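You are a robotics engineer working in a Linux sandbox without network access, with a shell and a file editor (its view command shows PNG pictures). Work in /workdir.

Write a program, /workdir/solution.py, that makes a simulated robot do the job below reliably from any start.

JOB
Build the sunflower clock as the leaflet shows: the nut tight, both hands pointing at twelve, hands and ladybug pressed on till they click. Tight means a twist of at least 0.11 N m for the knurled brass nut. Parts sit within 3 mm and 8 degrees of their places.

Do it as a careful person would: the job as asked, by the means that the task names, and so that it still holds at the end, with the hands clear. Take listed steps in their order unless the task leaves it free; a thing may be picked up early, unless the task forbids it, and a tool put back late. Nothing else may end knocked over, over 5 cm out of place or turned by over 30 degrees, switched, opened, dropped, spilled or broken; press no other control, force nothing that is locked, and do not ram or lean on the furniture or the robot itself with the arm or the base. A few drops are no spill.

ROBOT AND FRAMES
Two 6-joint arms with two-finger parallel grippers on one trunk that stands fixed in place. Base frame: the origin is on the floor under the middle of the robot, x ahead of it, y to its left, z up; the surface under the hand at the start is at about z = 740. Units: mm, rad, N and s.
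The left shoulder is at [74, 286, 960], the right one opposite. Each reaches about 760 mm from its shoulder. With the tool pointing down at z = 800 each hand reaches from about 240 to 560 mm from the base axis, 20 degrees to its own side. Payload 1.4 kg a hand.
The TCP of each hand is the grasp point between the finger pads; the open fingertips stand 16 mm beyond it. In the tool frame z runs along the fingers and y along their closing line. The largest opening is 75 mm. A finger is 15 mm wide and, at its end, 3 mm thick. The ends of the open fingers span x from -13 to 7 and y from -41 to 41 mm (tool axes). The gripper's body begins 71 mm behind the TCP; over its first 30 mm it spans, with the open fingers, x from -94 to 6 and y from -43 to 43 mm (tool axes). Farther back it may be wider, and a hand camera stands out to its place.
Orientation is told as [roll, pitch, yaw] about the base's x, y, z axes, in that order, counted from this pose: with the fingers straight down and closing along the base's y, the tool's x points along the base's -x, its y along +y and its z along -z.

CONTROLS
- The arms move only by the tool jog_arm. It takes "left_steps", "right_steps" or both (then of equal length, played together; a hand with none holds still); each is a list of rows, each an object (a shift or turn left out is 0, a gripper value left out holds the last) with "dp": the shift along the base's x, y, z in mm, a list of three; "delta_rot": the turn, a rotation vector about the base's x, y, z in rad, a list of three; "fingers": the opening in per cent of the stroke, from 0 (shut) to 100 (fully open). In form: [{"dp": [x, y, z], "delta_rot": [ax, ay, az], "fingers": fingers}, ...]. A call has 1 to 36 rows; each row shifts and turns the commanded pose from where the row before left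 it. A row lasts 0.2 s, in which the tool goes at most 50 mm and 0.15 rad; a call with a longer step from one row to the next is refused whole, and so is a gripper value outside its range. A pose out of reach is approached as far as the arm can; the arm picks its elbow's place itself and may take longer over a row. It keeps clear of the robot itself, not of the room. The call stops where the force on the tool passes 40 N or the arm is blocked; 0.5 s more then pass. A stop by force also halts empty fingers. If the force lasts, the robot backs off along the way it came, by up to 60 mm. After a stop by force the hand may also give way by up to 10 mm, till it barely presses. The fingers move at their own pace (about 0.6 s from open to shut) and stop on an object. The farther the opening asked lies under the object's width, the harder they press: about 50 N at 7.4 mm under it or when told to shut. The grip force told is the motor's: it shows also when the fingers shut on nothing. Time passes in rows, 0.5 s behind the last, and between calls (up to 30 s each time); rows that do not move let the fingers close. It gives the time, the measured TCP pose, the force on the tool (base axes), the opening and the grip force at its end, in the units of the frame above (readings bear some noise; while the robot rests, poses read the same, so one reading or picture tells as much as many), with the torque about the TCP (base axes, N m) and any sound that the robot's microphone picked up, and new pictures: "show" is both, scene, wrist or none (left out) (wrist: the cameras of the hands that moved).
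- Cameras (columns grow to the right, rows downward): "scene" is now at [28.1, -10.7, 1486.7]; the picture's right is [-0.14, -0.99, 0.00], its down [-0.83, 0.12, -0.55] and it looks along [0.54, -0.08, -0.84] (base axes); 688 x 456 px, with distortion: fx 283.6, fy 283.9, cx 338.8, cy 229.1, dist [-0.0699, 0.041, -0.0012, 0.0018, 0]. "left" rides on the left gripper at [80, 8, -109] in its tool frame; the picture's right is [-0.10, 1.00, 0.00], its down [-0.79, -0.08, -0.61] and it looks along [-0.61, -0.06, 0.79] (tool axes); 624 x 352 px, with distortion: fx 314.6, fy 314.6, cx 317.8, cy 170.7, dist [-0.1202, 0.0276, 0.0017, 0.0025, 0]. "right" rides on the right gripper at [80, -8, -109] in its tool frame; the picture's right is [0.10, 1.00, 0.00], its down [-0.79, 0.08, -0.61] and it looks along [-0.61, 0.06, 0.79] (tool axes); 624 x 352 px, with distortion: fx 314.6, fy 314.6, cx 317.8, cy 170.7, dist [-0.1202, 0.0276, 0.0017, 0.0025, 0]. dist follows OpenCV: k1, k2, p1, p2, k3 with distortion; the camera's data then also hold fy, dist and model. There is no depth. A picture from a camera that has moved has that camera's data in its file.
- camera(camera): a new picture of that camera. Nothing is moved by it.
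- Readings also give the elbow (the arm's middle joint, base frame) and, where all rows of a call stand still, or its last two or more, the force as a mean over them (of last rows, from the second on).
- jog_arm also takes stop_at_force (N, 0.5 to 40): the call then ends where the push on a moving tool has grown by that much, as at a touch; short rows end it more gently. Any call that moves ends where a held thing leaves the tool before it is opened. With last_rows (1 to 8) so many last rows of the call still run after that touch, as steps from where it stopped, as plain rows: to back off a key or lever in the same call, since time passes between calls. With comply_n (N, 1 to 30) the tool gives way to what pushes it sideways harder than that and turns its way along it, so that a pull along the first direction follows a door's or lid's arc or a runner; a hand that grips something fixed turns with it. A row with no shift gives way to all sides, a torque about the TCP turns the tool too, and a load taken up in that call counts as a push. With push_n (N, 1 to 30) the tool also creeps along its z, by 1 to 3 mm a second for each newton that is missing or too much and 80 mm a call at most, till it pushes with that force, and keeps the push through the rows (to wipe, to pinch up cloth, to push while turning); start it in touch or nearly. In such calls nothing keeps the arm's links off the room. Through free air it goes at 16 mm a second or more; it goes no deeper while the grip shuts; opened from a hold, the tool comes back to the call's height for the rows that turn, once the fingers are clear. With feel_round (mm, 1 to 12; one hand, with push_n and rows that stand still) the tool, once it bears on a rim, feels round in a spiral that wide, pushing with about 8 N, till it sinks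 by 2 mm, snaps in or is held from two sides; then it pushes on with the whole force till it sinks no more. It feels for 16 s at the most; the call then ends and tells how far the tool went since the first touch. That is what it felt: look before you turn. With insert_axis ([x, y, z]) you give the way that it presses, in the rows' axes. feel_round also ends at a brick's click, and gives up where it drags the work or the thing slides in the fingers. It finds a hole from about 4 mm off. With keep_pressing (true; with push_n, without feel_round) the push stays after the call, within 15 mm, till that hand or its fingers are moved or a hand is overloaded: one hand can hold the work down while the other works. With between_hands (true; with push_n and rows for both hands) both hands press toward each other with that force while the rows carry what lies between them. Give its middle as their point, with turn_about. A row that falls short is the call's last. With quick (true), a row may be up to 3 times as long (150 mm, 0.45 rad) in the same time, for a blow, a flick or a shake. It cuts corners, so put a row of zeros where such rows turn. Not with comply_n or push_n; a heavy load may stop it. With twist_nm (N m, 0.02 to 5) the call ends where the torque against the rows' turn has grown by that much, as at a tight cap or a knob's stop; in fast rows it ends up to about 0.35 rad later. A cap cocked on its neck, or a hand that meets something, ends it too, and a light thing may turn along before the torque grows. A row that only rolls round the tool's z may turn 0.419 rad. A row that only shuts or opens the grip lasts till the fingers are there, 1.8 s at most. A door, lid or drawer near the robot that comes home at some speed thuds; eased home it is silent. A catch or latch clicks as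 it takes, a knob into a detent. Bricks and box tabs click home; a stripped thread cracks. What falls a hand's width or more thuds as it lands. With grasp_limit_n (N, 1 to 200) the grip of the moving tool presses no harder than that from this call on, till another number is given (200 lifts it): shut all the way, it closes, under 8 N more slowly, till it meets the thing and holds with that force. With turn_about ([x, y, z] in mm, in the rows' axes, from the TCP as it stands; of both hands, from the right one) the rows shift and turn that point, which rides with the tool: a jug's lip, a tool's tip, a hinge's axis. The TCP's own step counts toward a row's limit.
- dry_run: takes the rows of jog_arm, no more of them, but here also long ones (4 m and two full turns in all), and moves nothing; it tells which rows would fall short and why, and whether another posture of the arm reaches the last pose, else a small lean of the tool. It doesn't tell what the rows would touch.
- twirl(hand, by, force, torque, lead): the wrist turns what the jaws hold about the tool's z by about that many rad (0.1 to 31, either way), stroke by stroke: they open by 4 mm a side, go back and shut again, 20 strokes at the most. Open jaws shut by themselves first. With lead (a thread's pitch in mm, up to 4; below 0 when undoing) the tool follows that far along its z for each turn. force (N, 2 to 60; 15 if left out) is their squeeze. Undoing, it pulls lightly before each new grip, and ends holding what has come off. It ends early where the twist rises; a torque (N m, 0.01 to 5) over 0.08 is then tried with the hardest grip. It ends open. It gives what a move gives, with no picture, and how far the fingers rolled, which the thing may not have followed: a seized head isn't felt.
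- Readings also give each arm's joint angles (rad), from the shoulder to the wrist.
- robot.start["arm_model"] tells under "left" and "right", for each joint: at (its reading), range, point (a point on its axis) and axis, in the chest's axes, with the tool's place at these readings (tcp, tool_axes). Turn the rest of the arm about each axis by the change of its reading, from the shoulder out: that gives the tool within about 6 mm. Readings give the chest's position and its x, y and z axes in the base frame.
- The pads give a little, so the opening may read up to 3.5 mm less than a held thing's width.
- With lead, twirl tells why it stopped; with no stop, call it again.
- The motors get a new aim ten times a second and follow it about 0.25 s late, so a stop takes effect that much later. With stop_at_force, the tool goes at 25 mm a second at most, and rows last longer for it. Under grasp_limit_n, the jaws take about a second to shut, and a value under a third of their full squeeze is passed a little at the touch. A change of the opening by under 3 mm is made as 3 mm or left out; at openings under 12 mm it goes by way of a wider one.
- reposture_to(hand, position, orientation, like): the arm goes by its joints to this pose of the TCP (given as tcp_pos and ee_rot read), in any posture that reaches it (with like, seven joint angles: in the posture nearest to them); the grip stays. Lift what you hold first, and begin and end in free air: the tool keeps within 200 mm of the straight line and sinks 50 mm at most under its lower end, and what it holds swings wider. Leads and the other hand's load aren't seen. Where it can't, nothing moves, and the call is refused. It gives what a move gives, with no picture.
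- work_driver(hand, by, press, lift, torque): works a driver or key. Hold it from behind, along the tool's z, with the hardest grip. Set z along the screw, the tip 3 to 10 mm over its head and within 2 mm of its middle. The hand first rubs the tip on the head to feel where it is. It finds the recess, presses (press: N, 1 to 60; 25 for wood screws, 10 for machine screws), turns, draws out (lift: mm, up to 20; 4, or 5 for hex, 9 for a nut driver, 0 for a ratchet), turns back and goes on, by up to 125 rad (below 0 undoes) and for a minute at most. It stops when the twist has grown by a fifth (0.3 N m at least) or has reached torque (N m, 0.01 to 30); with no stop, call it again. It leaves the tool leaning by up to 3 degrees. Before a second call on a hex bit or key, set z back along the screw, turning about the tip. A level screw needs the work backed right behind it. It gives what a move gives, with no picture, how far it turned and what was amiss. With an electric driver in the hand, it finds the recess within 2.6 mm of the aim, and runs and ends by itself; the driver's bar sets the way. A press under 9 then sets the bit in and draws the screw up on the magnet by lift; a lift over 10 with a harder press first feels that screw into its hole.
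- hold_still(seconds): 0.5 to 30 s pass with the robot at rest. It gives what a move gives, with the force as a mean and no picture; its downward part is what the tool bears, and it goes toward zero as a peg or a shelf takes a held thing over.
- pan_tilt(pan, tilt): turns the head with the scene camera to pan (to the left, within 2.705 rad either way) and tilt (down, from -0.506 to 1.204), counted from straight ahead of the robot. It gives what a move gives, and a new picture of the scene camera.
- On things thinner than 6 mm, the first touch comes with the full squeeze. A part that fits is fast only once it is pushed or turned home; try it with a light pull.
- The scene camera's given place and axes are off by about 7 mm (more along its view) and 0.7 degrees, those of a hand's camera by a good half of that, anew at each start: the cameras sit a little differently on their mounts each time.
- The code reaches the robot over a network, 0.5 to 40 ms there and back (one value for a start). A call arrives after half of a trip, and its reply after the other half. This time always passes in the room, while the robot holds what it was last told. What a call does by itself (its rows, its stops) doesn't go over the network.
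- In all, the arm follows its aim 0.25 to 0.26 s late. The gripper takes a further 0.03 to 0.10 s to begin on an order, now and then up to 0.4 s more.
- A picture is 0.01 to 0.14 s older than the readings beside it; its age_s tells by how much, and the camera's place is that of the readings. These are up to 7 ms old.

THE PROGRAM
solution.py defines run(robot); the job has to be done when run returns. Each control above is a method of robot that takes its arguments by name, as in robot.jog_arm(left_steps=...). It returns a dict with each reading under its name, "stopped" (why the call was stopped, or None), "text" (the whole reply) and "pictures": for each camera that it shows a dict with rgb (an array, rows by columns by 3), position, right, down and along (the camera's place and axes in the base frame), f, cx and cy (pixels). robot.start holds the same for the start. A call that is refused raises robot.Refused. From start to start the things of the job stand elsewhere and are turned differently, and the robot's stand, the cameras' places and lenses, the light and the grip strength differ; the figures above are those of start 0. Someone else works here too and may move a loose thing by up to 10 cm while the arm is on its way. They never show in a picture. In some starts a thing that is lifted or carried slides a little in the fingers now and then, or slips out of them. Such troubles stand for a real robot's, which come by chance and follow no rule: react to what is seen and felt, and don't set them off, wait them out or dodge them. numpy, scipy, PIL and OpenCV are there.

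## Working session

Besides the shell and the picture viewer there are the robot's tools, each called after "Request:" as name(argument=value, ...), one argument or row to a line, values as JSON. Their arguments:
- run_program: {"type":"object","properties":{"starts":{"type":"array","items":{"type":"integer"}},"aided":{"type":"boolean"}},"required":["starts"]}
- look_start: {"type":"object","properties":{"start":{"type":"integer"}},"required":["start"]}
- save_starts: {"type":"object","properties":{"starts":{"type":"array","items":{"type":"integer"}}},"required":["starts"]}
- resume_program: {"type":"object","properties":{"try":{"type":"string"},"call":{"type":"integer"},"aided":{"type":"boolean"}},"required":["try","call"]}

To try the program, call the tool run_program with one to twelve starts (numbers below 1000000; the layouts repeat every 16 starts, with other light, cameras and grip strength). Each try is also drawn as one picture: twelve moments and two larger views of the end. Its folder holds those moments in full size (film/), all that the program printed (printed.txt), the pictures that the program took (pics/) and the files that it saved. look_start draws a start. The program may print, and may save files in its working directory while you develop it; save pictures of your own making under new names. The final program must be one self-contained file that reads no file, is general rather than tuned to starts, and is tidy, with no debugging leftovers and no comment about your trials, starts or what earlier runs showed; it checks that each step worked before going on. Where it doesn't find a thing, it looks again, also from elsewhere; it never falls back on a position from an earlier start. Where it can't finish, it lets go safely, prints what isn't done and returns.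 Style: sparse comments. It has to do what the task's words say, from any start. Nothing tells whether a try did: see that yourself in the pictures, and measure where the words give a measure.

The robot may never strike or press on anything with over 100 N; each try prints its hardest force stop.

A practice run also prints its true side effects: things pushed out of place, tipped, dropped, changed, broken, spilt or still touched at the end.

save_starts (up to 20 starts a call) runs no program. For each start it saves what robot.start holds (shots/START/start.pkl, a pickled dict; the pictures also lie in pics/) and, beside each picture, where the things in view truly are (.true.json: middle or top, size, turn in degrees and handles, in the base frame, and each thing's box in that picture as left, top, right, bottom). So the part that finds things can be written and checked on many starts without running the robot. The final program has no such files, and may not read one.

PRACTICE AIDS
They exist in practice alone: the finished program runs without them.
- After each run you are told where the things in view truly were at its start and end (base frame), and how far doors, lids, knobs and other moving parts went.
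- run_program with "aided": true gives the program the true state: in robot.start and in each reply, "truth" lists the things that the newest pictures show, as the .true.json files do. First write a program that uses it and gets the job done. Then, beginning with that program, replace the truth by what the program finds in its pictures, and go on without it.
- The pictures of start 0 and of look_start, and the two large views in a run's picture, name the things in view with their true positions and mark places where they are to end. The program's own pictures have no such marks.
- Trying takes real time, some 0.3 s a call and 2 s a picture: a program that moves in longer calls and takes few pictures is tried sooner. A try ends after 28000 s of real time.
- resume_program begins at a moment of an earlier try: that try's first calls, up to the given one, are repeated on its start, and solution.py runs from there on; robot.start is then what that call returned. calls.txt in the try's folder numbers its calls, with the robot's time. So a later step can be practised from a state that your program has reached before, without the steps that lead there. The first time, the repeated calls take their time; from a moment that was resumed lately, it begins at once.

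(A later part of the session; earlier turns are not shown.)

```bash
cd /workdir && ls -la . src dev && wc -l src/*.py && cat build.sh && cat src/00* src/10_geom.py src/20_vision.py
```

```text
.:
total 76
drwxr-xr-x  9 agent agent  4096 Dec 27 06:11 .
drwxr-xr-x 22 root  root   4096 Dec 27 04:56 ..
-rwxr-xr-x  1 agent agent    97 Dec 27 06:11 build.sh
drwxr-xr-x  3 agent agent  4096 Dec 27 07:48 dev
drwxr-xr-x  2 agent agent  4096 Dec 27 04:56 pics
drwxr-xr-x 24 agent agent  4096 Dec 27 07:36 runs
drwxr-xr-x 18 agent agent  4096 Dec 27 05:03 shots
-rw-r--r--  1 agent agent 36455 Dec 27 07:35 solution.py
drwxr-xr-x  2 agent agent  4096 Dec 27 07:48 src
drwxr-xr-x  3 agent agent  4096 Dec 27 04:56 start0
drwxr-xr-x  2 agent agent  4096 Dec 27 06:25 view

dev:
total 26220
drwxr-xr-x 3 agent agent     4096 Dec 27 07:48 .
drwxr-xr-x 9 agent agent     4096 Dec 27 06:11 ..
drwxr-xr-x 2 agent agent     4096 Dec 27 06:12 __pycache__
-rw-r--r-- 1 agent agent 26535220 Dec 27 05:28 back.pkl
-rw-r--r-- 1 agent agent      396 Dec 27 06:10 cal4.pkl
-rw-r--r-- 1 agent agent      808 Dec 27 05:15 crop.py
-rw-r--r-- 1 agent agent     1722 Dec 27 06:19 dialT.pkl
-rw-r--r-- 1 agent agent     1804 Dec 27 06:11 e1.py
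-rw-r--r-- 1 agent agent     7444 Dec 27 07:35 e2.py
-rw-r--r-- 1 agent agent     2169 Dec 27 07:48 h.py
-rw-r--r-- 1 agent agent      814 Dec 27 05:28 hand.pkl
-rw-r--r-- 1 agent agent     2951 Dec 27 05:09 lib0.py
-rw-r--r-- 1 agent agent      448 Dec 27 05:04 mont.py
-rw-r--r-- 1 agent agent      240 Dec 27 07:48 off.py
-rw-r--r-- 1 agent agent      928 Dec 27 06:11 rec.py
-rw-r--r-- 1 agent agent     1237 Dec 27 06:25 sh.py
-rw-r--r-- 1 agent agent      692 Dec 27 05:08 sheet.py
-rw-r--r-- 1 agent agent   133162 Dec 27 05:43 sweep.pkl
-rw-r--r-- 1 agent agent     1132 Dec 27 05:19 t1.py
-rw-r--r-- 1 agent agent     1506 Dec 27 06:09 t10.py
-rw-r--r-- 1 agent agent      939 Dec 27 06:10 t11.py
-rw-r--r-- 1 agent agent     1615 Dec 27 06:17 t12.py
-rw-r--r-- 1 agent agent     6361 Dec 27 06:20 t13.py
-rw-r--r-- 1 agent agent     1107 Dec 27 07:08 t14.py
-rw-r--r-- 1 agent agent     1549 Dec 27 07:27 t15.py
-rw-r--r-- 1 agent agent      506 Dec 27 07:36 t16.py
-rw-r--r-- 1 agent agent     1356 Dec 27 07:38 t17.py
-rw-r--r-- 1 agent agent     1832 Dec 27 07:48 t18.py
-rw-r--r-- 1 agent agent     1232 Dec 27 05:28 t2.py
-rw-r--r-- 1 agent agent     2437 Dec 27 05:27 t3.py
-rw-r--r-- 1 agent agent      569 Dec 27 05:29 t4.py
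-rw-r--r-- 1 agent agent      821 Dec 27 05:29 t5.py
-rw-r--r-- 1 agent agent     1878 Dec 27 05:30 t6.py
-rw-r--r-- 1 agent agent      670 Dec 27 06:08 t7.py
-rw-r--r-- 1 agent agent     1905 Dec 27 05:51 t8.py
-rw-r--r-- 1 agent agent      549 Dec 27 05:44 t9.py
-rw-r--r-- 1 agent agent     8263 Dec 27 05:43 v.py
-rw-r--r-- 1 agent agent     6600 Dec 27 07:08 x.py
-rw-r--r-- 1 agent agent      934 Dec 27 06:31 z.py

src:
total 84
drwxr-xr-x 2 agent agent  4096 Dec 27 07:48 .
drwxr-xr-x 9 agent agent  4096 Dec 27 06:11 ..
-rw-r--r-- 1 agent agent  2237 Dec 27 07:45 10_geom.py
-rw-r--r-- 1 agent agent 15003 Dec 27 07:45 20_vision.py
-rw-r--r-- 1 agent agent  1444 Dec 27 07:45 25_hand.py
-rw-r--r-- 1 agent agent  5307 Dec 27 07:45 30_parts.py
-rw-r--r-- 1 agent agent  5935 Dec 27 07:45 35_find.py
-rw-r--r-- 1 agent agent  3092 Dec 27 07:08 40_kin.py
-rw-r--r-- 1 agent agent  8396 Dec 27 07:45 45_arm.py
-rw-r--r-- 1 agent agent 11761 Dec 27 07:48 50_bench.py
-rw-r--r-- 1 agent agent  6156 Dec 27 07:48 60_plan.py
  111 src/10_geom.py
  293 src/20_vision.py
   32 src/25_hand.py
  121 src/30_parts.py
  114 src/35_find.py
   63 src/40_kin.py
  179 src/45_arm.py
  226 src/50_bench.py
  115 src/60_plan.py
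 1254 total
#!/bin/sh
# usage: build.sh [dev file to append]
cd /workdir; cat src/[0-9]*.py $1 > solution.py
import cmath
import functools
import itertools
import math

import cv2
import numpy as np
from scipy.optimize import least_squares, linear_sum_assignment
from scipy.spatial import ConvexHull
from scipy.spatial.transform import Rotation

TABLE = 740.0
DOWN = np.diag([-1.0, 1.0, -1.0])
UP = np.array([0.0, 0.0, 1.0])
HERE = np.eye(4)


# ---------------------------------------------------------------- geometry

def rot(v):
    return cv2.Rodrigues(np.asarray(v, float))[0]


def rotvec(R):
    return Rotation.from_matrix(R).as_rotvec()


def pose(p=(0, 0, 0), R=None):
    T = np.eye(4)
    T[:3, 3] = p
    if R is not None:
        T[:3, :3] = R
    return T


def flat(x, y, z, yaw=0.0):
    return pose((x, y, z), rot([0, 0, yaw]))


def raised(T, h):
    return pose(T[:3, 3] + UP * h, T[:3, :3])


def levelled(T, z):
    return flat(T[0, 3], T[1, 3], z, heading(T))


def inv(T):
    return pose(-T[:3, :3].T @ T[:3, 3], T[:3, :3].T)


def apply(T, P):
    return np.asarray(P, float) @ T[:3, :3].T + T[:3, 3]


def twist(x):
    return pose(x[:3], rot(x[3:]))


def untwist(T):
    return np.r_[T[:3, 3], rotvec(T[:3, :3])]


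def heading(T):
    return math.atan2(T[1, 0], T[0, 0])


def lean(T):
    return math.acos(min(1.0, max(-1.0, T[2, 2])))


def wrap(a):
    return (a + math.pi) % (2 * math.pi) - math.pi


def norm(v):
    return float(np.linalg.norm(v))


def unit(v):
    return v / (np.linalg.norm(v, axis=-1, keepdims=True) + 1e-12)


def circle(r, n=24, at=(0, 0)):
    a = np.arange(n) * 2 * math.pi / n
    return np.c_[np.cos(a), np.sin(a)] * r + at


def rect(x0, x1, y0, y1):
    return np.array([[x0, y0], [x1, y0], [x1, y1], [x0, y1]], float)


def turned(outline, a):
    return outline @ rot([0, 0, a])[:2, :2].T


def inset(outline, d):
    e = unit(np.roll(outline, -1, 0) - outline)
    n1 = np.c_[-e[:, 1], e[:, 0]]
    n0 = np.roll(n1, 1, 0)
    return outline + d * (n0 + n1) / (1 + (n0 * n1).sum(1))[:, None]


def ring(outline, z):
    return np.c_[outline, np.full(len(outline), float(z))]


def prism(outline, z0, z1, bevel=0.0):
    if not bevel:
        return [ring(outline, z0), ring(outline, z1)]
    return [ring(outline, z0), ring(outline, z1 - bevel), ring(inset(outline, bevel), z1)]


# ---------------------------------------------------------------- pictures

def ramp(x, a, b):
    return np.clip((x - a) / (b - a), 0, 1)


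def band(x, a, b, c, d):
    return ramp(x, a, b) * ramp(x, d, c)


# Membership in a colour class by hue, saturation and value (the table's value is 1).
COLOURS = {
    "green": lambda h, s, v: band(h, 72, 88, 150, 170) * ramp(s, 0.2, 0.45) * ramp(v, 0.05, 0.12),
    "leaf": lambda h, s, v: band(h, 66, 78, 112, 125) * ramp(s, 0.3, 0.6) * ramp(v, 0.15, 0.3),
    "yellow": lambda h, s, v: band(h, 30, 38, 62, 75) * ramp(s, 0.35, 0.65) * ramp(v, 0.3, 0.5),
    "orange": lambda h, s, v: band(h, 4, 11, 30, 42) * ramp(s, 0.35, 0.65) * ramp(v, 0.3, 0.5),
    "red": lambda h, s, v: band(h, -30, -15, 10, 22) * ramp(s, 0.35, 0.6) * ramp(v, 0.25, 0.45),
    "wood": lambda h, s, v: band(h, 10, 22, 55, 80) * ramp(s, 0.1, 0.22) * ramp(v, 0.3, 0.55),
    "brass": lambda h, s, v: band(h, 15, 25, 58, 70) * ramp(s, 0.6, 0.8) * ramp(v, 0.2, 0.35),
    "pin": lambda h, s, v: band(h, 10, 20, 60, 76) * ramp(s, 0.4, 0.65),
    "brown": lambda h, s, v: band(h, -25, -8, 35, 50) * ramp(s, 0.18, 0.42) * ramp(v, 1.35, 1.0),
    "white": lambda h, s, v: ramp(s, 0.38, 0.18) * ramp(v, 0.6, 1.0),
    "black": lambda h, s, v: ramp(v, 0.75, 0.4),
    "bright": lambda h, s, v: ramp(s, 0.3, 0.18) * ramp(v, 1.2, 1.4),
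    "table": lambda h, s, v: ramp(s, 0.3, 0.18) * band(v, 0.4, 0.6, 1.25, 1.45),
}


class View:
    """A picture with its lens and the camera's pose T in the room."""

    def __init__(self, pic, T=None):
        self.K = np.array([[pic["f"], 0, pic["cx"]], [0, pic["fy"], pic["cy"]], [0, 0, 1]])
        self.dist = np.array(pic["dist"], float)
        given = pose(pic["position"], np.array([pic["right"], pic["down"], pic["along"]]).T)
        self.T = given if T is None else T
        self.raw = pic["rgb"]
        self.size = np.array(self.raw.shape[1::-1])
        rgb = self.raw.astype(np.float32)
        few = rgb[::3, ::3].reshape(-1, 3)
        top = few.max(1)
        grey = (top - few.min(1) < 0.24 * top) & (top > 70) & (top < 225)
        table = np.median(few[grey], axis=0) if grey.sum() > 300 else np.array([135.0, 132.0, 128.0])
        self.rgb = cv2.GaussianBlur(rgb / table.astype(np.float32), (0, 0), 0.6)
        h, self.s, self.v = cv2.split(cv2.cvtColor(self.rgb, cv2.COLOR_RGB2HSV))
        self.h = np.where(h > 270, h - 360, h)
        self.maps, self.hand = {}, []

    def colour(self, name):
        if name not in self.maps:
            self.maps[name] = COLOURS[name](self.h, self.s, self.v).astype(np.float32)
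        return self.maps[name]

    def pixels(self, X):
        """Pixels of points given in the camera's frame."""
        k1, k2, p1, p2, k3 = self.dist
        z = np.maximum(X[..., 2], 1.0)
        x, y = np.clip(X[..., 0] / z, -3, 3), np.clip(X[..., 1] / z, -3, 3)
        r = x * x + y * y
        g = 1 + r * (k1 + r * (k2 + r * k3))
        u = x * g + 2 * p1 * x * y + p2 * (r + 2 * x * x)
        w = y * g + 2 * p2 * x * y + p1 * (r + 2 * y * y)
        return np.stack([u * self.K[0, 0] + self.K[0, 2], w * self.K[1, 1] + self.K[1, 2]], -1)

    def project(self, P):
        return self.pixels(apply(inv(self.T), P))

    def rays(self, uv):
        """Directions in the camera's frame, with a depth of 1."""
        uv = np.asarray(uv, float).reshape(-1, 1, 2)
        xy = cv2.undistortPointsIter(uv, self.K, self.dist, None, None, (1, 12, 0)).reshape(-1, 2)
        return np.c_[xy, np.ones(len(xy))]

    def onto(self, uv, z):
        d = self.rays(uv) @ self.T[:3, :3].T
        return self.T[:3, 3] + d * ((z - self.T[2, 3]) / np.minimum(d[:, 2], -1e-3))[:, None]

    def masked(self):
        """Where the camera's own gripper fills the picture."""
        mask = np.zeros(self.v.shape, np.uint8)
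        for shape, T in self.hand:
            X = apply(T, shape.points)
            for k in range(len(shape.colours)):
                mine = X[(shape.solid == k) & (np.hypot(X[:, 0], X[:, 1]) < 1.7 * X[:, 2])]
                if len(mine):
                    cv2.fillConvexPoly(mask, cv2.convexHull(self.pixels(mine).round().astype(np.int32)), 1)
        return cv2.dilate(mask, np.ones((7, 7), np.uint8))

    def within(self, uv, margin=0):
        return ((uv >= margin) & (uv <= self.size - 1 - margin)).all(-1)


def sample(image, uv):
    uv = uv.astype(np.float32)
    return cv2.remap(image, uv[..., 0], uv[..., 1], cv2.INTER_LINEAR, borderMode=cv2.BORDER_REPLICATE)


class Shape:
    """Solids as (colour, rings from bottom to top), and holes as (colour, outline, colour inside)."""

    def __init__(self, solids, holes=(), step=2.0):
        self.colours = [c for c, _ in solids]
        self.corners = np.vstack([r for _, rings in solids for r in rings])
        self.blocks = [np.vstack(rings) for _, rings in solids]
        self.rims = [rim for _, rim, _ in holes]
        self.radius, self.top = np.linalg.norm(self.corners[:, :2], axis=1).max(), self.corners[:, 2].max()
        self.middle = (self.blocks[0].max(0) + self.blocks[0].min(0)) / 2
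        self.bound = np.linalg.norm(self.corners - self.middle, axis=1).max()
        self.planes, self.balls, edges = [], [], []
        for k, (_, rings) in enumerate(solids):
            pts = np.vstack(rings)
            eq = ConvexHull(pts).equations
            self.planes.append(eq[np.unique(eq.round(3), axis=0, return_index=True)[1]])
            mid = (pts.max(0) + pts.min(0)) / 2
            self.balls.append((mid, np.linalg.norm(pts - mid, axis=1).max()))
            nxt = [np.roll(r, -1, 0) for r in rings]
            sides = [unit(np.cross(b1 - a0, b0 - a1) * -1) for a0, a1, b0, b1 in zip(rings, nxt, rings[1:], nxt[1:])]
            sides = [s * np.sign((s * (r - r.mean(0))).sum()) for s, r in zip(sides, rings)]
            caps = [np.tile(unit(np.cross(r, n).sum(0)) * sign, (len(r), 1))
                    for r, n, sign in ((rings[0], nxt[0], -1), (rings[-1], nxt[-1], 1))]
            faces = [caps[0]] + sides + [caps[1]]
            for i, r in enumerate(rings):
                edges += [(*e, k, -1) for e in zip(r, nxt[i], faces[i], faces[i + 1])]
            for i, s in enumerate(sides):
                edges += [(*e, k, -1) for e in zip(rings[i], rings[i + 1], np.roll(s, 1, 0), s)]
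        self.walls, self.starts = np.vstack(self.planes), np.cumsum([0] + [len(p) for p in self.planes[:-1]])
        self.holes = [(c, inner) for c, _, inner in holes]
        for j, (_, rim, _) in enumerate(holes):
            nxt = np.roll(rim, -1, 0)
            up = unit(np.cross(rim, nxt).sum(0))
            edges += [(a, b, up, np.cross(up, unit(b - a)), -1, j) for a, b in zip(rim, nxt)]
        a, b, n1, n2, solid, hole = (np.array(x) for x in zip(*edges))
        self.a, self.b = a, b
        count = np.maximum(1, np.round(np.linalg.norm(b - a, axis=1) / step)).astype(int)
        self.edge = np.repeat(np.arange(len(a)), count)
        self.t = np.concatenate([(np.arange(n) + 0.5) / n for n in count])[:, None]
        e = self.edge
        self.points = a[e] + (b - a)[e] * self.t
        self.along = unit(b - a)[e]
        self.weight = np.minimum(1.0, np.linalg.norm(b - a, axis=1) / step)[e]
        self.n1, self.n2, self.solid, self.hole = n1[e], n2[e], solid[e], hole[e]


def cast(rays, things, skip=None):
    """Depth and colour of what rays from the camera meet first; things are (shape, pose in the camera)."""
    depth = np.full(len(rays), np.inf)
    colour = np.full(len(rays), "", dtype="U8")
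    length = (rays * rays).sum(1)
    for i, (shape, T) in enumerate(things):
        m = apply(T, shape.middle)
        if (m @ m - (rays @ m) ** 2 / length).min() > shape.bound ** 2:
            continue
        o, d = inv(T)[:3, 3], rays @ T[:3, :3]
        for k, (eq, (mid, radius)) in enumerate(zip(shape.planes, shape.balls)):
            m = mid - o
            near = m @ m - (d @ m) ** 2 / length < radius ** 2
            if i == 0 and skip is not None:
                near &= skip != k
            idx = np.flatnonzero(near)
            if not len(idx):
                continue
            slope = d[idx] @ eq[:, :3].T
            t = -(eq[:, :3] @ o + eq[:, 3]) / np.where(np.abs(slope) < 1e-9, 1e-9, slope)
            enter = np.where(slope < -1e-9, t, -np.inf).max(1)
            leave = np.where(slope >= -1e-9, t, np.inf).min(1)
            hit = (enter < leave) & (enter > 0) & (enter < depth[idx])
            depth[idx[hit]] = enter[hit]
            colour[idx[hit]] = shape.colours[k]
    return depth, colour


def outline(view, shape, T, others, margin=2.5):
    """Visible outline samples of a shape at T (camera frame): indices, outward normals, colours within and without."""
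    sight = inv(T)[:3, 3] - shape.points
    f1, f2 = (shape.n1 * sight).sum(1), (shape.n2 * sight).sum(1)
    idx = np.flatnonzero(np.where(shape.hole < 0, f1 * f2 < 0, f1 > 0.25 * np.linalg.norm(sight, axis=1)))
    X = apply(T, shape.points[idx])
    uv = view.pixels(X)
    keep = view.within(uv, 4) & (X[:, 2] > 20)
    idx, X, uv = idx[keep], X[keep], uv[keep]
    if not len(idx):
        return idx, uv, np.array([], "U8"), np.array([], "U8"), np.zeros(0)
    tangent = view.pixels(X + 0.5 * shape.along[idx] @ T[:3, :3].T) - uv
    span = np.linalg.norm(tangent, axis=1)
    normal = unit(np.c_[tangent[:, 1], -tangent[:, 0]])
    hole = shape.hole[idx]
    out = np.where(hole[:, None] < 0, shape.n1[idx] + shape.n2[idx], shape.n2[idx])
    normal *= np.sign(((view.pixels(X + 0.5 * out @ T[:3, :3].T) - uv) * normal).sum(1))[:, None]
    inner = np.array([shape.colours[s] if h < 0 else shape.holes[h][0] for s, h in zip(shape.solid[idx], hole)], "U8")
    things = [(shape, T)] + list(others)
    skip = shape.solid[idx]
    depth, colour = cast(view.rays(np.r_[uv - margin * normal, uv + margin * normal]), things, np.r_[skip, skip])
    (d_in, d_out), (c_in, outer) = np.split(depth, 2), np.split(colour, 2)
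    slack = X[:, 2] - 2.5 * margin * X[:, 2] / view.K[0, 0]
    outer = np.where(hole < 0, outer, np.array([shape.holes[h][1] if h >= 0 else "" for h in hole], "U8"))
    keep = ((d_in > slack) | ((c_in == inner) & (hole < 0))) & (d_out > slack) & (outer != inner)
    weight = shape.weight[idx] * np.minimum(1.0, span * 2 * X[:, 2] / view.K[0, 0]) ** 2
    return idx[keep], normal[keep], inner[keep], outer[keep], weight[keep]


def edges_near(view, uv, normal, inner, outer, reach):
    """Offset along each normal to the nearest edge with the right colour within, and its strength."""
    s = np.arange(-reach - 3, reach + 3.01, 0.5)
    grid = uv[:, None] + s[None, :, None] * normal[:, None]
    member = np.zeros(grid.shape[:2], np.float32)
    for name in set(inner):
        rows = inner == name
        member[rows] = sample(view.colour(name), grid[rows])
    rgb = sample(view.rgb, grid)
    dark = outer == "hole"
    member[dark] = rgb[dark].max(2) / np.maximum(rgb[dark].max((1, 2)), 0.2)[:, None]
    drop = (member[:, 2:-10] + member[:, 4:-8] - member[:, 8:-4] - member[:, 10:-2]) / 2
    k = (drop * np.exp(-0.25 * (s[6:-6] / reach) ** 2)).argmax(1)
    n = np.arange(len(uv))
    strength, k = drop[n, k], k + 6
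    within, without = rgb[n, k - 5], rgb[n, k + 5]
    # Judged across the part's own colour, its shading doesn't shift the edge.
    own = unit(within)
    vivid = ~dark & ~np.isin(inner, ("black", "brown", "white")) & ~np.isin(outer, ("black", "brown"))
    axis = without - within
    axis -= own * (own * axis).sum(1, keepdims=True) * np.where(vivid & (inner != "wood"), 0.85, 0.0)[:, None]
    line = (rgb * unit(axis)[:, None]).sum(2)
    slope = np.pad(line[:, 2:] - line[:, :-2], ((0, 0), (1, 1)))
    window = k[:, None] + np.arange(-4, 5)
    j = window[n, slope[n[:, None], window].argmax(1)]
    a, b, c = slope[n, j - 1], slope[n, j], slope[n, j + 1]
    offset = s[j] + 0.5 * np.clip(0.5 * (a - c) / np.minimum(a - 2 * b + c, -1e-6), -1, 1)
    return offset, ramp(strength, 0.15, 0.5) * ramp(b, 0.01, 0.04)


class Fit:
    def __init__(self, T, share, count):
        self.T, self.share, self.count = T, share, count

    def good(self, share=0.6, count=20):
        return self.share >= share and self.count >= count


def fit(view, parts, T, sigma, others=(), reaches=(8, 5, 3, 2, 2)):
    """Refines the pose T (camera frame) of a group of (shape, pose in the group) on its outlines.

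    sigma is the doubt about the prior pose, in the group's own axes. Others may hide parts of it."""
    prior = T
    firm = 1 / np.asarray(sigma, float) ** 2
    share, count, P, drawn = 0.0, 0, None, None
    for reach in reaches:
        if P is None or np.abs(view.pixels(apply(T, P)) - drawn).mean() > 1.0:
            found = []
            for i, (shape, at) in enumerate(parts):
                rest = [(s, T @ a) for j, (s, a) in enumerate(parts) if j != i] + list(others)
                idx, normal, inner, outer, weight = outline(view, shape, T @ at, rest)
                found.append((apply(at, shape.points[idx]), normal, inner, outer, weight))
            P, normal, inner, outer, weight = (np.concatenate(x) for x in zip(*found))
            if len(P) < 6:
                return Fit(T, 0.0, 0)
            drawn = view.pixels(apply(T, P))
        uv = view.pixels(apply(T, P))
        offset, strength = edges_near(view, uv, normal, inner, outer, reach)
        goal = (uv * normal).sum(1) + offset
        for scale in np.maximum(0.5, reach * np.array([0.6, 0.4, 0.25, 0.2])):
            here = (view.pixels(apply(T, P)) * normal).sum(1)
            J = np.stack([((view.pixels(apply(T @ twist(d), P)) * normal).sum(1) - here) / d.sum()
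                          for d in np.diag([1e-2] * 3 + [1e-4] * 3)], 1)
            miss = goal - here
            w = weight * strength / (1 + (miss / scale) ** 2) ** 2 / max(1.0, scale) ** 2
            H = J.T @ (J * w[:, None])
            T = T @ twist(np.linalg.solve(H + np.diag(firm), J.T @ (w * miss) - firm * untwist(inv(prior) @ T)))
        agree = weight * (np.abs(miss) < 1.2) * (strength > 0.3)
        share, count = agree.sum() / weight.sum(), agree.sum()
    return Fit(T, share, count)


def refine(view, parts, T, sigma, others=(), reaches=(8, 5, 3, 2, 2)):
    """As fit, with all poses in the room and the camera's own gripper in the way."""
    eye = inv(view.T)
    found = fit(view, parts, eye @ T, sigma, view.hand + [(s, eye @ U) for s, U in others], reaches)
    found.T = view.T @ found.T
    return found


def gap(points, things):
    """The least distance of points from things, given as (shape, pose); at most 30."""
    least = 30.0
    for shape, T in things:
        P = (points - T[:3, 3]) @ T[:3, :3]
        P = P[(np.hypot(P[:, 0], P[:, 1]) < shape.radius + least) & (P[:, 2] < shape.top + least)]
        if len(P):
            out = P @ shape.walls[:, :3].T + shape.walls[:, 3]
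            least = min(least, np.maximum.reduceat(out, shape.starts, axis=1).min())
    return leastcat: 'src/00*': No such file or directory
```

```bash
cd /workdir && cat src/25_hand.py src/30_parts.py src/35_find.py
```

```text
# ---------------------------------------------------------------- the gripper

SIDE = {"right": 1, "left": -1}
TIP = 16.0
# Sections of a finger: z, rear x, front x, inner y, outer y.
FINGER_END = [(-30, -46.5, 7, 2.3, 15.5), (-9.5, -26.8, 7, 0.6, 7.1), (TIP, -5.2, 7, 0, 2.75)]
FINGER_ROOTS = ([(-60.9, -66, 7, 1.7, 25.1), (-52.7, -60, 7, 1.7, 25.1)],
                [(-68.6, -66, 5.6, 2.7, 24.5), (-47.7, -56, 5.6, 2.7, 24.4)])


@functools.lru_cache(maxsize=None)
def gripper(side, width):
    def span(x0, x1, y0, y1, sign):
        return rect(x0, x1, *sorted((sign * (width / 2 + y0), sign * (width / 2 + y1))))

    solids = [("black", prism(rect(-94, -0.9, -37.8, 37.8), -100, -68.9))]
    for sign, root, front in zip((SIDE[side], -SIDE[side]), FINGER_ROOTS, (-20, 5.7)):
        rings = [ring(span(*s[1:], sign), s[0]) for s in root + FINGER_END]
        solids += [("black", rings[:4]), ("black", rings[3:]),
                   ("black", prism(span(-94, front, -35, 20, sign), -72, -61.7))]
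    return Shape(solids)


@functools.lru_cache(maxsize=None)
def gripper_points(side, width):
    """Points on the gripper and its camera, dense on the fingers' ends."""
    P = gripper(side, width).points
    box = np.array(list(itertools.product((-21, 0, 21), (-21, 0, 21), (-23, 0))))
    camera = box @ rot([0, -0.657, 0]).T + [80, -8 * SIDE[side], -109]
    return np.vstack([P[P[:, 2] > -25][::2], P[P[:, 2] <= -25][::9], camera])


# ---------------------------------------------------------------- the kit
# Each part's origin is on its underside, under its hole; x points to twelve or to its tip.

DECK, PEG_TOP, PEG_RING, BUG_PIN = 16.0, 27.0, 68.0, -172.0
RAIL, DIAL_STAND = 18.0, 24.0


def mirrored(half):
    half = np.array(half, float)
    return np.vstack([half * [1, -1], half[::-1]])


def keyed(half, cut):
    return np.array([[-half, -half], [half, -half], [half, half - cut], [half - cut, half], [-half, half]])


def rod(radius, z0, z1, bevel=0.0, x=0.0, n=16):
    return prism(circle(radius, n, (x, 0)), z0, z1, bevel)


def back_shape():
    boards = [circle(86.2, 48), rect(-183.4, -80, -10.4, 10.4), rect(-155.4, -134.6, -29.3, 29.3)]
    pegs = [turned(rect(-7, 7, -3, 3) + [PEG_RING, 0], k * math.pi / 6) for k in range(12)]
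    pegs += [rect(-4.1, 4.1, -4.1, 4.1) + [-145, y] for y in (19, -19)]
    return Shape([("green", prism(b, 0, DECK, 0.4)) for b in boards]
                 + [("wood", prism(p, DECK, PEG_TOP, 0.9)) for p in pegs]
                 + [("pin", rod(2.6, DECK, 37, 0.6, 44, 10)), ("pin", rod(3, DECK, 23.5, 0.6, BUG_PIN, 12))])


def movement_shape():
    return Shape([("black", prism(keyed(28.2, 14.1), 0, 22, 1)), ("pin", rod(5.05, 22, 46.9, 0.8)),
                  ("white", rod(3.2, 46.9, 56.4, 0.4)), ("pin", rod(1.7, 56.4, 64.6, 0.6, n=10))])


def petal_shape(colour):
    half = [(-11.9, 7.9), (5, 11.8), (16.7, 15.6), (26.4, 16.5), (37.1, 13.4), (47.5, 7), (54.4, 1.6)]
    return Shape([(colour, prism(mirrored(half), 0, 13.8, 1.8))],
                 [(colour, ring(rect(-7.25, 7.25, -3.2, 3.2), 13.8), "hole")])


def leaf_shape():
    half = [(-10.1, 8), (3.9, 11.5), (17.7, 17), (28, 18.1), (39.7, 14.5), (50.9, 7.5), (58.2, 1.7)]
    return Shape([("leaf", prism(mirrored(half), 0, 14, 1.8))],
                 [("leaf", ring(rect(-4.35, 4.35, -4.35, 4.35), 14), "hole")])


def dial_shape():
    return Shape([("brown", rod(78.2, 0, 5, 0.5, n=48)), ("brown", rod(20.5, 5, 14.7, n=24))],
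                 [("brown", ring(circle(5.5, 16), 14.7), "hole")])


def nut_shape(foot):
    return Shape([("brass", rod(12.85, foot, 8.5, 0.5, n=24))], [("brass", ring(circle(5.1, 16), 8.5), "hole")], 1.2)


def hand_shape(colour, hub, hole, blade):
    return Shape([(colour, rod(hub, 0, 8.5, n=24)), (colour, prism(mirrored(blade), 0, 1.5))],
                 [(colour, ring(circle(hole, 12), 8.5), "hole")], 1.2)


def ladybug_shape():
    dome = [ring(circle(10.6 * math.cos(a)), 7.8 + 8.6 * math.sin(a)) for a in (0, 0.35, 0.7, 1.05, 1.35)]
    head = [ring(circle(4.4 * math.cos(a), 12, (9.8, 0)), 5 + 4.4 * math.sin(a)) for a in (-1.2, -0.6, 0, 0.6, 1.2)]
    return Shape([("red", [ring(circle(10.6), 0)] + dome), ("black", head)], step=1.2)


def rack_shape():
    rails = [prism(rect(x - 2.7, x + 2.7, -58.5, 58.5), 7.7, RAIL) for x in (0, 33.3)]
    return Shape([("wood", p) for p in [prism(rect(-19.5, 78.3, -60.7, 60.7), 0, 7.7)] + rails])


SHAPES = {
    "back": back_shape(), "movement": movement_shape(), "orange petal": petal_shape("orange"),
    "yellow petal": petal_shape("yellow"), "leaf": leaf_shape(), "dial": dial_shape(), "nut": nut_shape(0),
    "hour hand": hand_shape("white", 7.9, 2.95, [(7, 2.65), (29, 5.4), (43, 0.95)]),
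    "minute hand": hand_shape("red", 7.6, 1.7, [(7, 2.5), (45.2, 3.65), (66.5, 0.7)]),
    "ladybug": ladybug_shape(), "rack": rack_shape(),
}
# On the dial the nut's side mirrors the brown, and only its top shows.
NUT_TOP = nut_shape(7.7)
STAND = Shape([("wood", rod(58, 0, DIAL_STAND))])
LEAFLET = Shape([("white", [ring(rect(0, 220, -215, 215), 0), ring(rect(110, 115, -215, 215), 280)])], step=100)
ON_RACK = {"nut": flat(0, -44, RAIL), "hour hand": flat(0, 0, RAIL), "minute hand": flat(0, 42, RAIL)}


def petal_seat(hour):
    return flat(0, 0, 0, -hour * math.pi / 6) @ flat(PEG_RING, 0, DECK)


# The leaflet's steps: each kind with its seats on the back.
SEATS = {
    "movement": [flat(0, 0, 8)],
    "orange petal": [petal_seat(h) for h in range(12) if h % 3 == 0],
    "yellow petal": [petal_seat(h) for h in range(12) if h % 3],
    "leaf": [flat(-145, 19 * s, DECK, s * math.pi / 2) for s in (1, -1)],
    "dial": [flat(0, 0, 31)],
    "nut": [flat(0, 0, 46.8)],
    "hour hand": [flat(0, 0, 56.6)],
    "minute hand": [flat(0, 0, 65.8)],
    "ladybug": [flat(BUG_PIN, 0, DECK)],
}

# Heights at which a part that is off its mark comes to stand on its way down.
LEDGES = {
    "movement": [DECK], "orange petal": [PEG_TOP], "yellow petal": [PEG_TOP], "leaf": [PEG_TOP],
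    "dial": [72.6, 64.4, 54.9, 37], "nut": [72.6, 64.4], "hour hand": [72.6, 64.4], "minute hand": [72.6],
    "ladybug": [23.5],
}
SNAPS = ("hour hand", "minute hand", "ladybug")

ENDS = (0, math.pi)
ANY = tuple(k * math.pi / 6 for k in range(12))
ALONG = tuple(a + b for a in ENDS for b in (0, 0.55, -0.55))
# Where the fingertips go (along x, and above the underside), the width there, and the headings to take it by.
HOLDS = {
    "movement": (0, 10.5, 56.4, ANY[::3]), "orange petal": (25, 2.5, 33, ENDS), "yellow petal": (25, 2.5, 33, ENDS),
    "leaf": (26, 2.5, 36, ENDS), "dial": (0, 7, 41.5, ANY), "nut": (0, 2.5, 25.7, ANY),
    "hour hand": (0, 2, 15.8, ALONG), "minute hand": (0, 2, 15.5, ALONG), "ladybug": (0, 1.5, 21, ALONG),
}


# ---------------------------------------------------------------- finding things

def overhead(view, z, box, mm):
    """The pixels of a grid on the plane z (rows along y), and which of them show it."""
    x, y = np.meshgrid(np.arange(box[0], box[1], mm), np.arange(box[2], box[3], mm))
    X = apply(inv(view.T), np.stack([x, y, np.full(x.shape, float(z))], -1))
    uv = view.pixels(X)
    known = view.within(uv) & (np.hypot(X[..., 0], X[..., 1]) < 1.7 * X[..., 2])
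    if view.hand:
        known &= sample(view.masked, uv) == 0
    return uv, known


def stencil(parts, mm, yaw):
    """Weights for each colour that a group shows from above, and for a band around it; its origin is in the middle."""
    blocks = [(c, apply(T, b)) for s, T in parts for c, b in zip(s.colours, s.blocks)]
    blocks += [("hole", apply(T, rim) + UP * 0.1) for s, T in parts for rim in s.rims]
    skirt = 0.35 * min(parts[0][0].top, 22) + mm
    n = math.ceil((max(np.linalg.norm(b[:, :2], axis=1).max() for _, b in blocks) + skirt + 8) / mm)
    names = sorted({c for c, _ in blocks})
    fine = np.zeros((6 * n + 3,) * 2, np.uint8)
    for c, b in sorted(blocks, key=lambda block: block[1][:, 2].max()):
        points = ((turned(b[:, :2], yaw) / mm + n) * 3 + 1).round().astype(np.int32)
        cv2.fillConvexPoly(fine, cv2.convexHull(points), names.index(c) + 1)
    away = cv2.distanceTransform((fine == 0).astype(np.uint8), cv2.DIST_L2, 3) * mm / 3

    def coarse(mask):
        return cv2.resize(mask.astype(np.float32), (2 * n + 1,) * 2, interpolation=cv2.INTER_AREA)

    masks = {c: coarse(fine == k + 1) for k, c in enumerate(names) if c != "hole"}
    masks = {c: m for c, m in masks.items() if m.sum() > 0.03 * (fine > 0).sum() / 9}
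    area, band_ = sum(m.sum() for m in masks.values()), coarse((away > skirt) & (away < skirt + 7))
    return {c: m / area for c, m in masks.items()}, band_ / band_.sum()


def spot(view, parts, z, box, most=1, bare=True, least=0.55):
    """Rough poses of a group that lies at the height z within box, with bare table around it or not."""
    main = parts[0][0]
    size = max(norm(T[:2, 3]) + s.radius for s, T in parts)
    mm = 4.0 if size > 70 else 2.5 if size > 30 else 1.5
    wide = np.array(box) + np.array([-1, 1, -1, 1]) * (size + 20)
    uv, known = overhead(view, z + 1.2 * main.middle[2], wide, mm)

    @functools.lru_cache(maxsize=None)
    def layer(colour):
        return np.where(known, sample(view.colour({"white": "bright"}.get(colour, colour)), uv), np.float32(0.4))

    rest = layer("table") if bare else 1 - layer(main.colours[0])
    count = 1 if main in (SHAPES["dial"], SHAPES["nut"]) else 72 if size > 150 else 24 if size > 30 else 12
    best, which = np.zeros_like(rest), np.zeros_like(rest)
    for yaw in np.arange(count) * 2 * math.pi / count:
        inside, outside = stencil(parts, mm, yaw)
        score = sum(cv2.filter2D(layer(c), -1, m) for c, m in inside.items()) * cv2.filter2D(rest, -1, outside)
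        which[score > best] = yaw
        best = np.maximum(best, score)
    found = []
    while len(found) < most and best.max() > least:
        row, col = np.unravel_index(best.argmax(), best.shape)
        T = flat(wide[0] + col * mm, wide[2] + row * mm, z, which[row, col])
        cv2.circle(best, (int(col), int(row)), int(0.4 * main.radius / mm), 0, -1)
        apart = all(norm(apply(T, main.middle) - apply(U, main.middle)) > 0.55 * main.radius for U in found)
        if apart and box[0] <= T[0, 3] <= box[1] and box[2] <= T[1, 3] <= box[3]:
            found.append(T)
    return found


def around(T, reach):
    return T[0, 3] - reach, T[0, 3] + reach, T[1, 3] - reach, T[1, 3] + reach


@functools.lru_cache(maxsize=None)
def numerals():
    image = np.zeros((640, 640), np.uint8)
    for hour in range(1, 13):
        (w, h), _ = cv2.getTextSize(str(hour), cv2.FONT_HERSHEY_SIMPLEX, 2.3, 10)
        x, y = 320 + 252 * math.sin(hour * math.pi / 6), 320 - 252 * math.cos(hour * math.pi / 6)
        cv2.putText(image, str(hour), (round(x - w / 2), round(y + h / 2 - 3)), cv2.FONT_HERSHEY_SIMPLEX, 2.3, 255, 10)
    return cv2.GaussianBlur(image.astype(np.float32), (0, 0), 3)


def dial_heading(view, T):
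    """The dial's pose with x toward its twelve, and how far that reading leads the next best."""
    a, r = np.meshgrid(np.arange(360) * math.pi / 180, np.arange(52.0, 75.0))
    P = np.stack([r * np.cos(a), r * np.sin(a), np.full(a.shape, 5.0)], -1)
    uv = view.project(apply(T, P))
    known = view.within(uv) & ((sample(view.masked, uv) == 0) if view.hand else True)
    if known.mean() < 0.3:
        return T, 0.0
    seen = sample(view.rgb[..., 2], uv)
    seen = (seen - seen[known].mean()) * known
    model = sample(numerals(), 319.5 - 4 * P[..., 1::-1])
    model -= model.mean()
    rolled = [np.roll(model, k, 1) * known for k in range(360)]
    match = np.array([(m * seen).sum() / (norm(m) * norm(seen) + 1e-9) for m in rolled])
    k = int(match.argmax())
    rival = np.roll(match, -k)[15:-15].max()
    return T @ flat(0, 0, 0, math.radians(k)), match[k] - rival


def find_leaflet(view):
    """The leaflet as a wedge that leans back from its foot, or None."""
    box, mm = (450, 1300, -800, 800), 4.0
    uv, known = overhead(view, TABLE, box, mm)
    bright = known & (sample(view.colour("bright"), uv) > 0.5)
    bright = cv2.morphologyEx(bright.astype(np.uint8), cv2.MORPH_CLOSE, np.ones((5, 5), np.uint8))
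    for contour in sorted(cv2.findContours(bright, cv2.RETR_EXTERNAL, cv2.CHAIN_APPROX_NONE)[0], key=len)[:-4:-1]:
        hull = cv2.approxPolyDP(cv2.convexHull(contour), 3, True)[:, 0] * mm + box[::2]
        for a, b in zip(hull, np.roll(hull, -1, 0)):
            mid, along = (a + b) / 2, a - b
            if 330 < along[1] < 520 and abs(along[0]) < 0.5 * along[1] and mid[0] < 900 and abs(mid[1]) < 500:
                return flat(*mid, TABLE, math.atan2(-along[0], along[1]))
    return None
```

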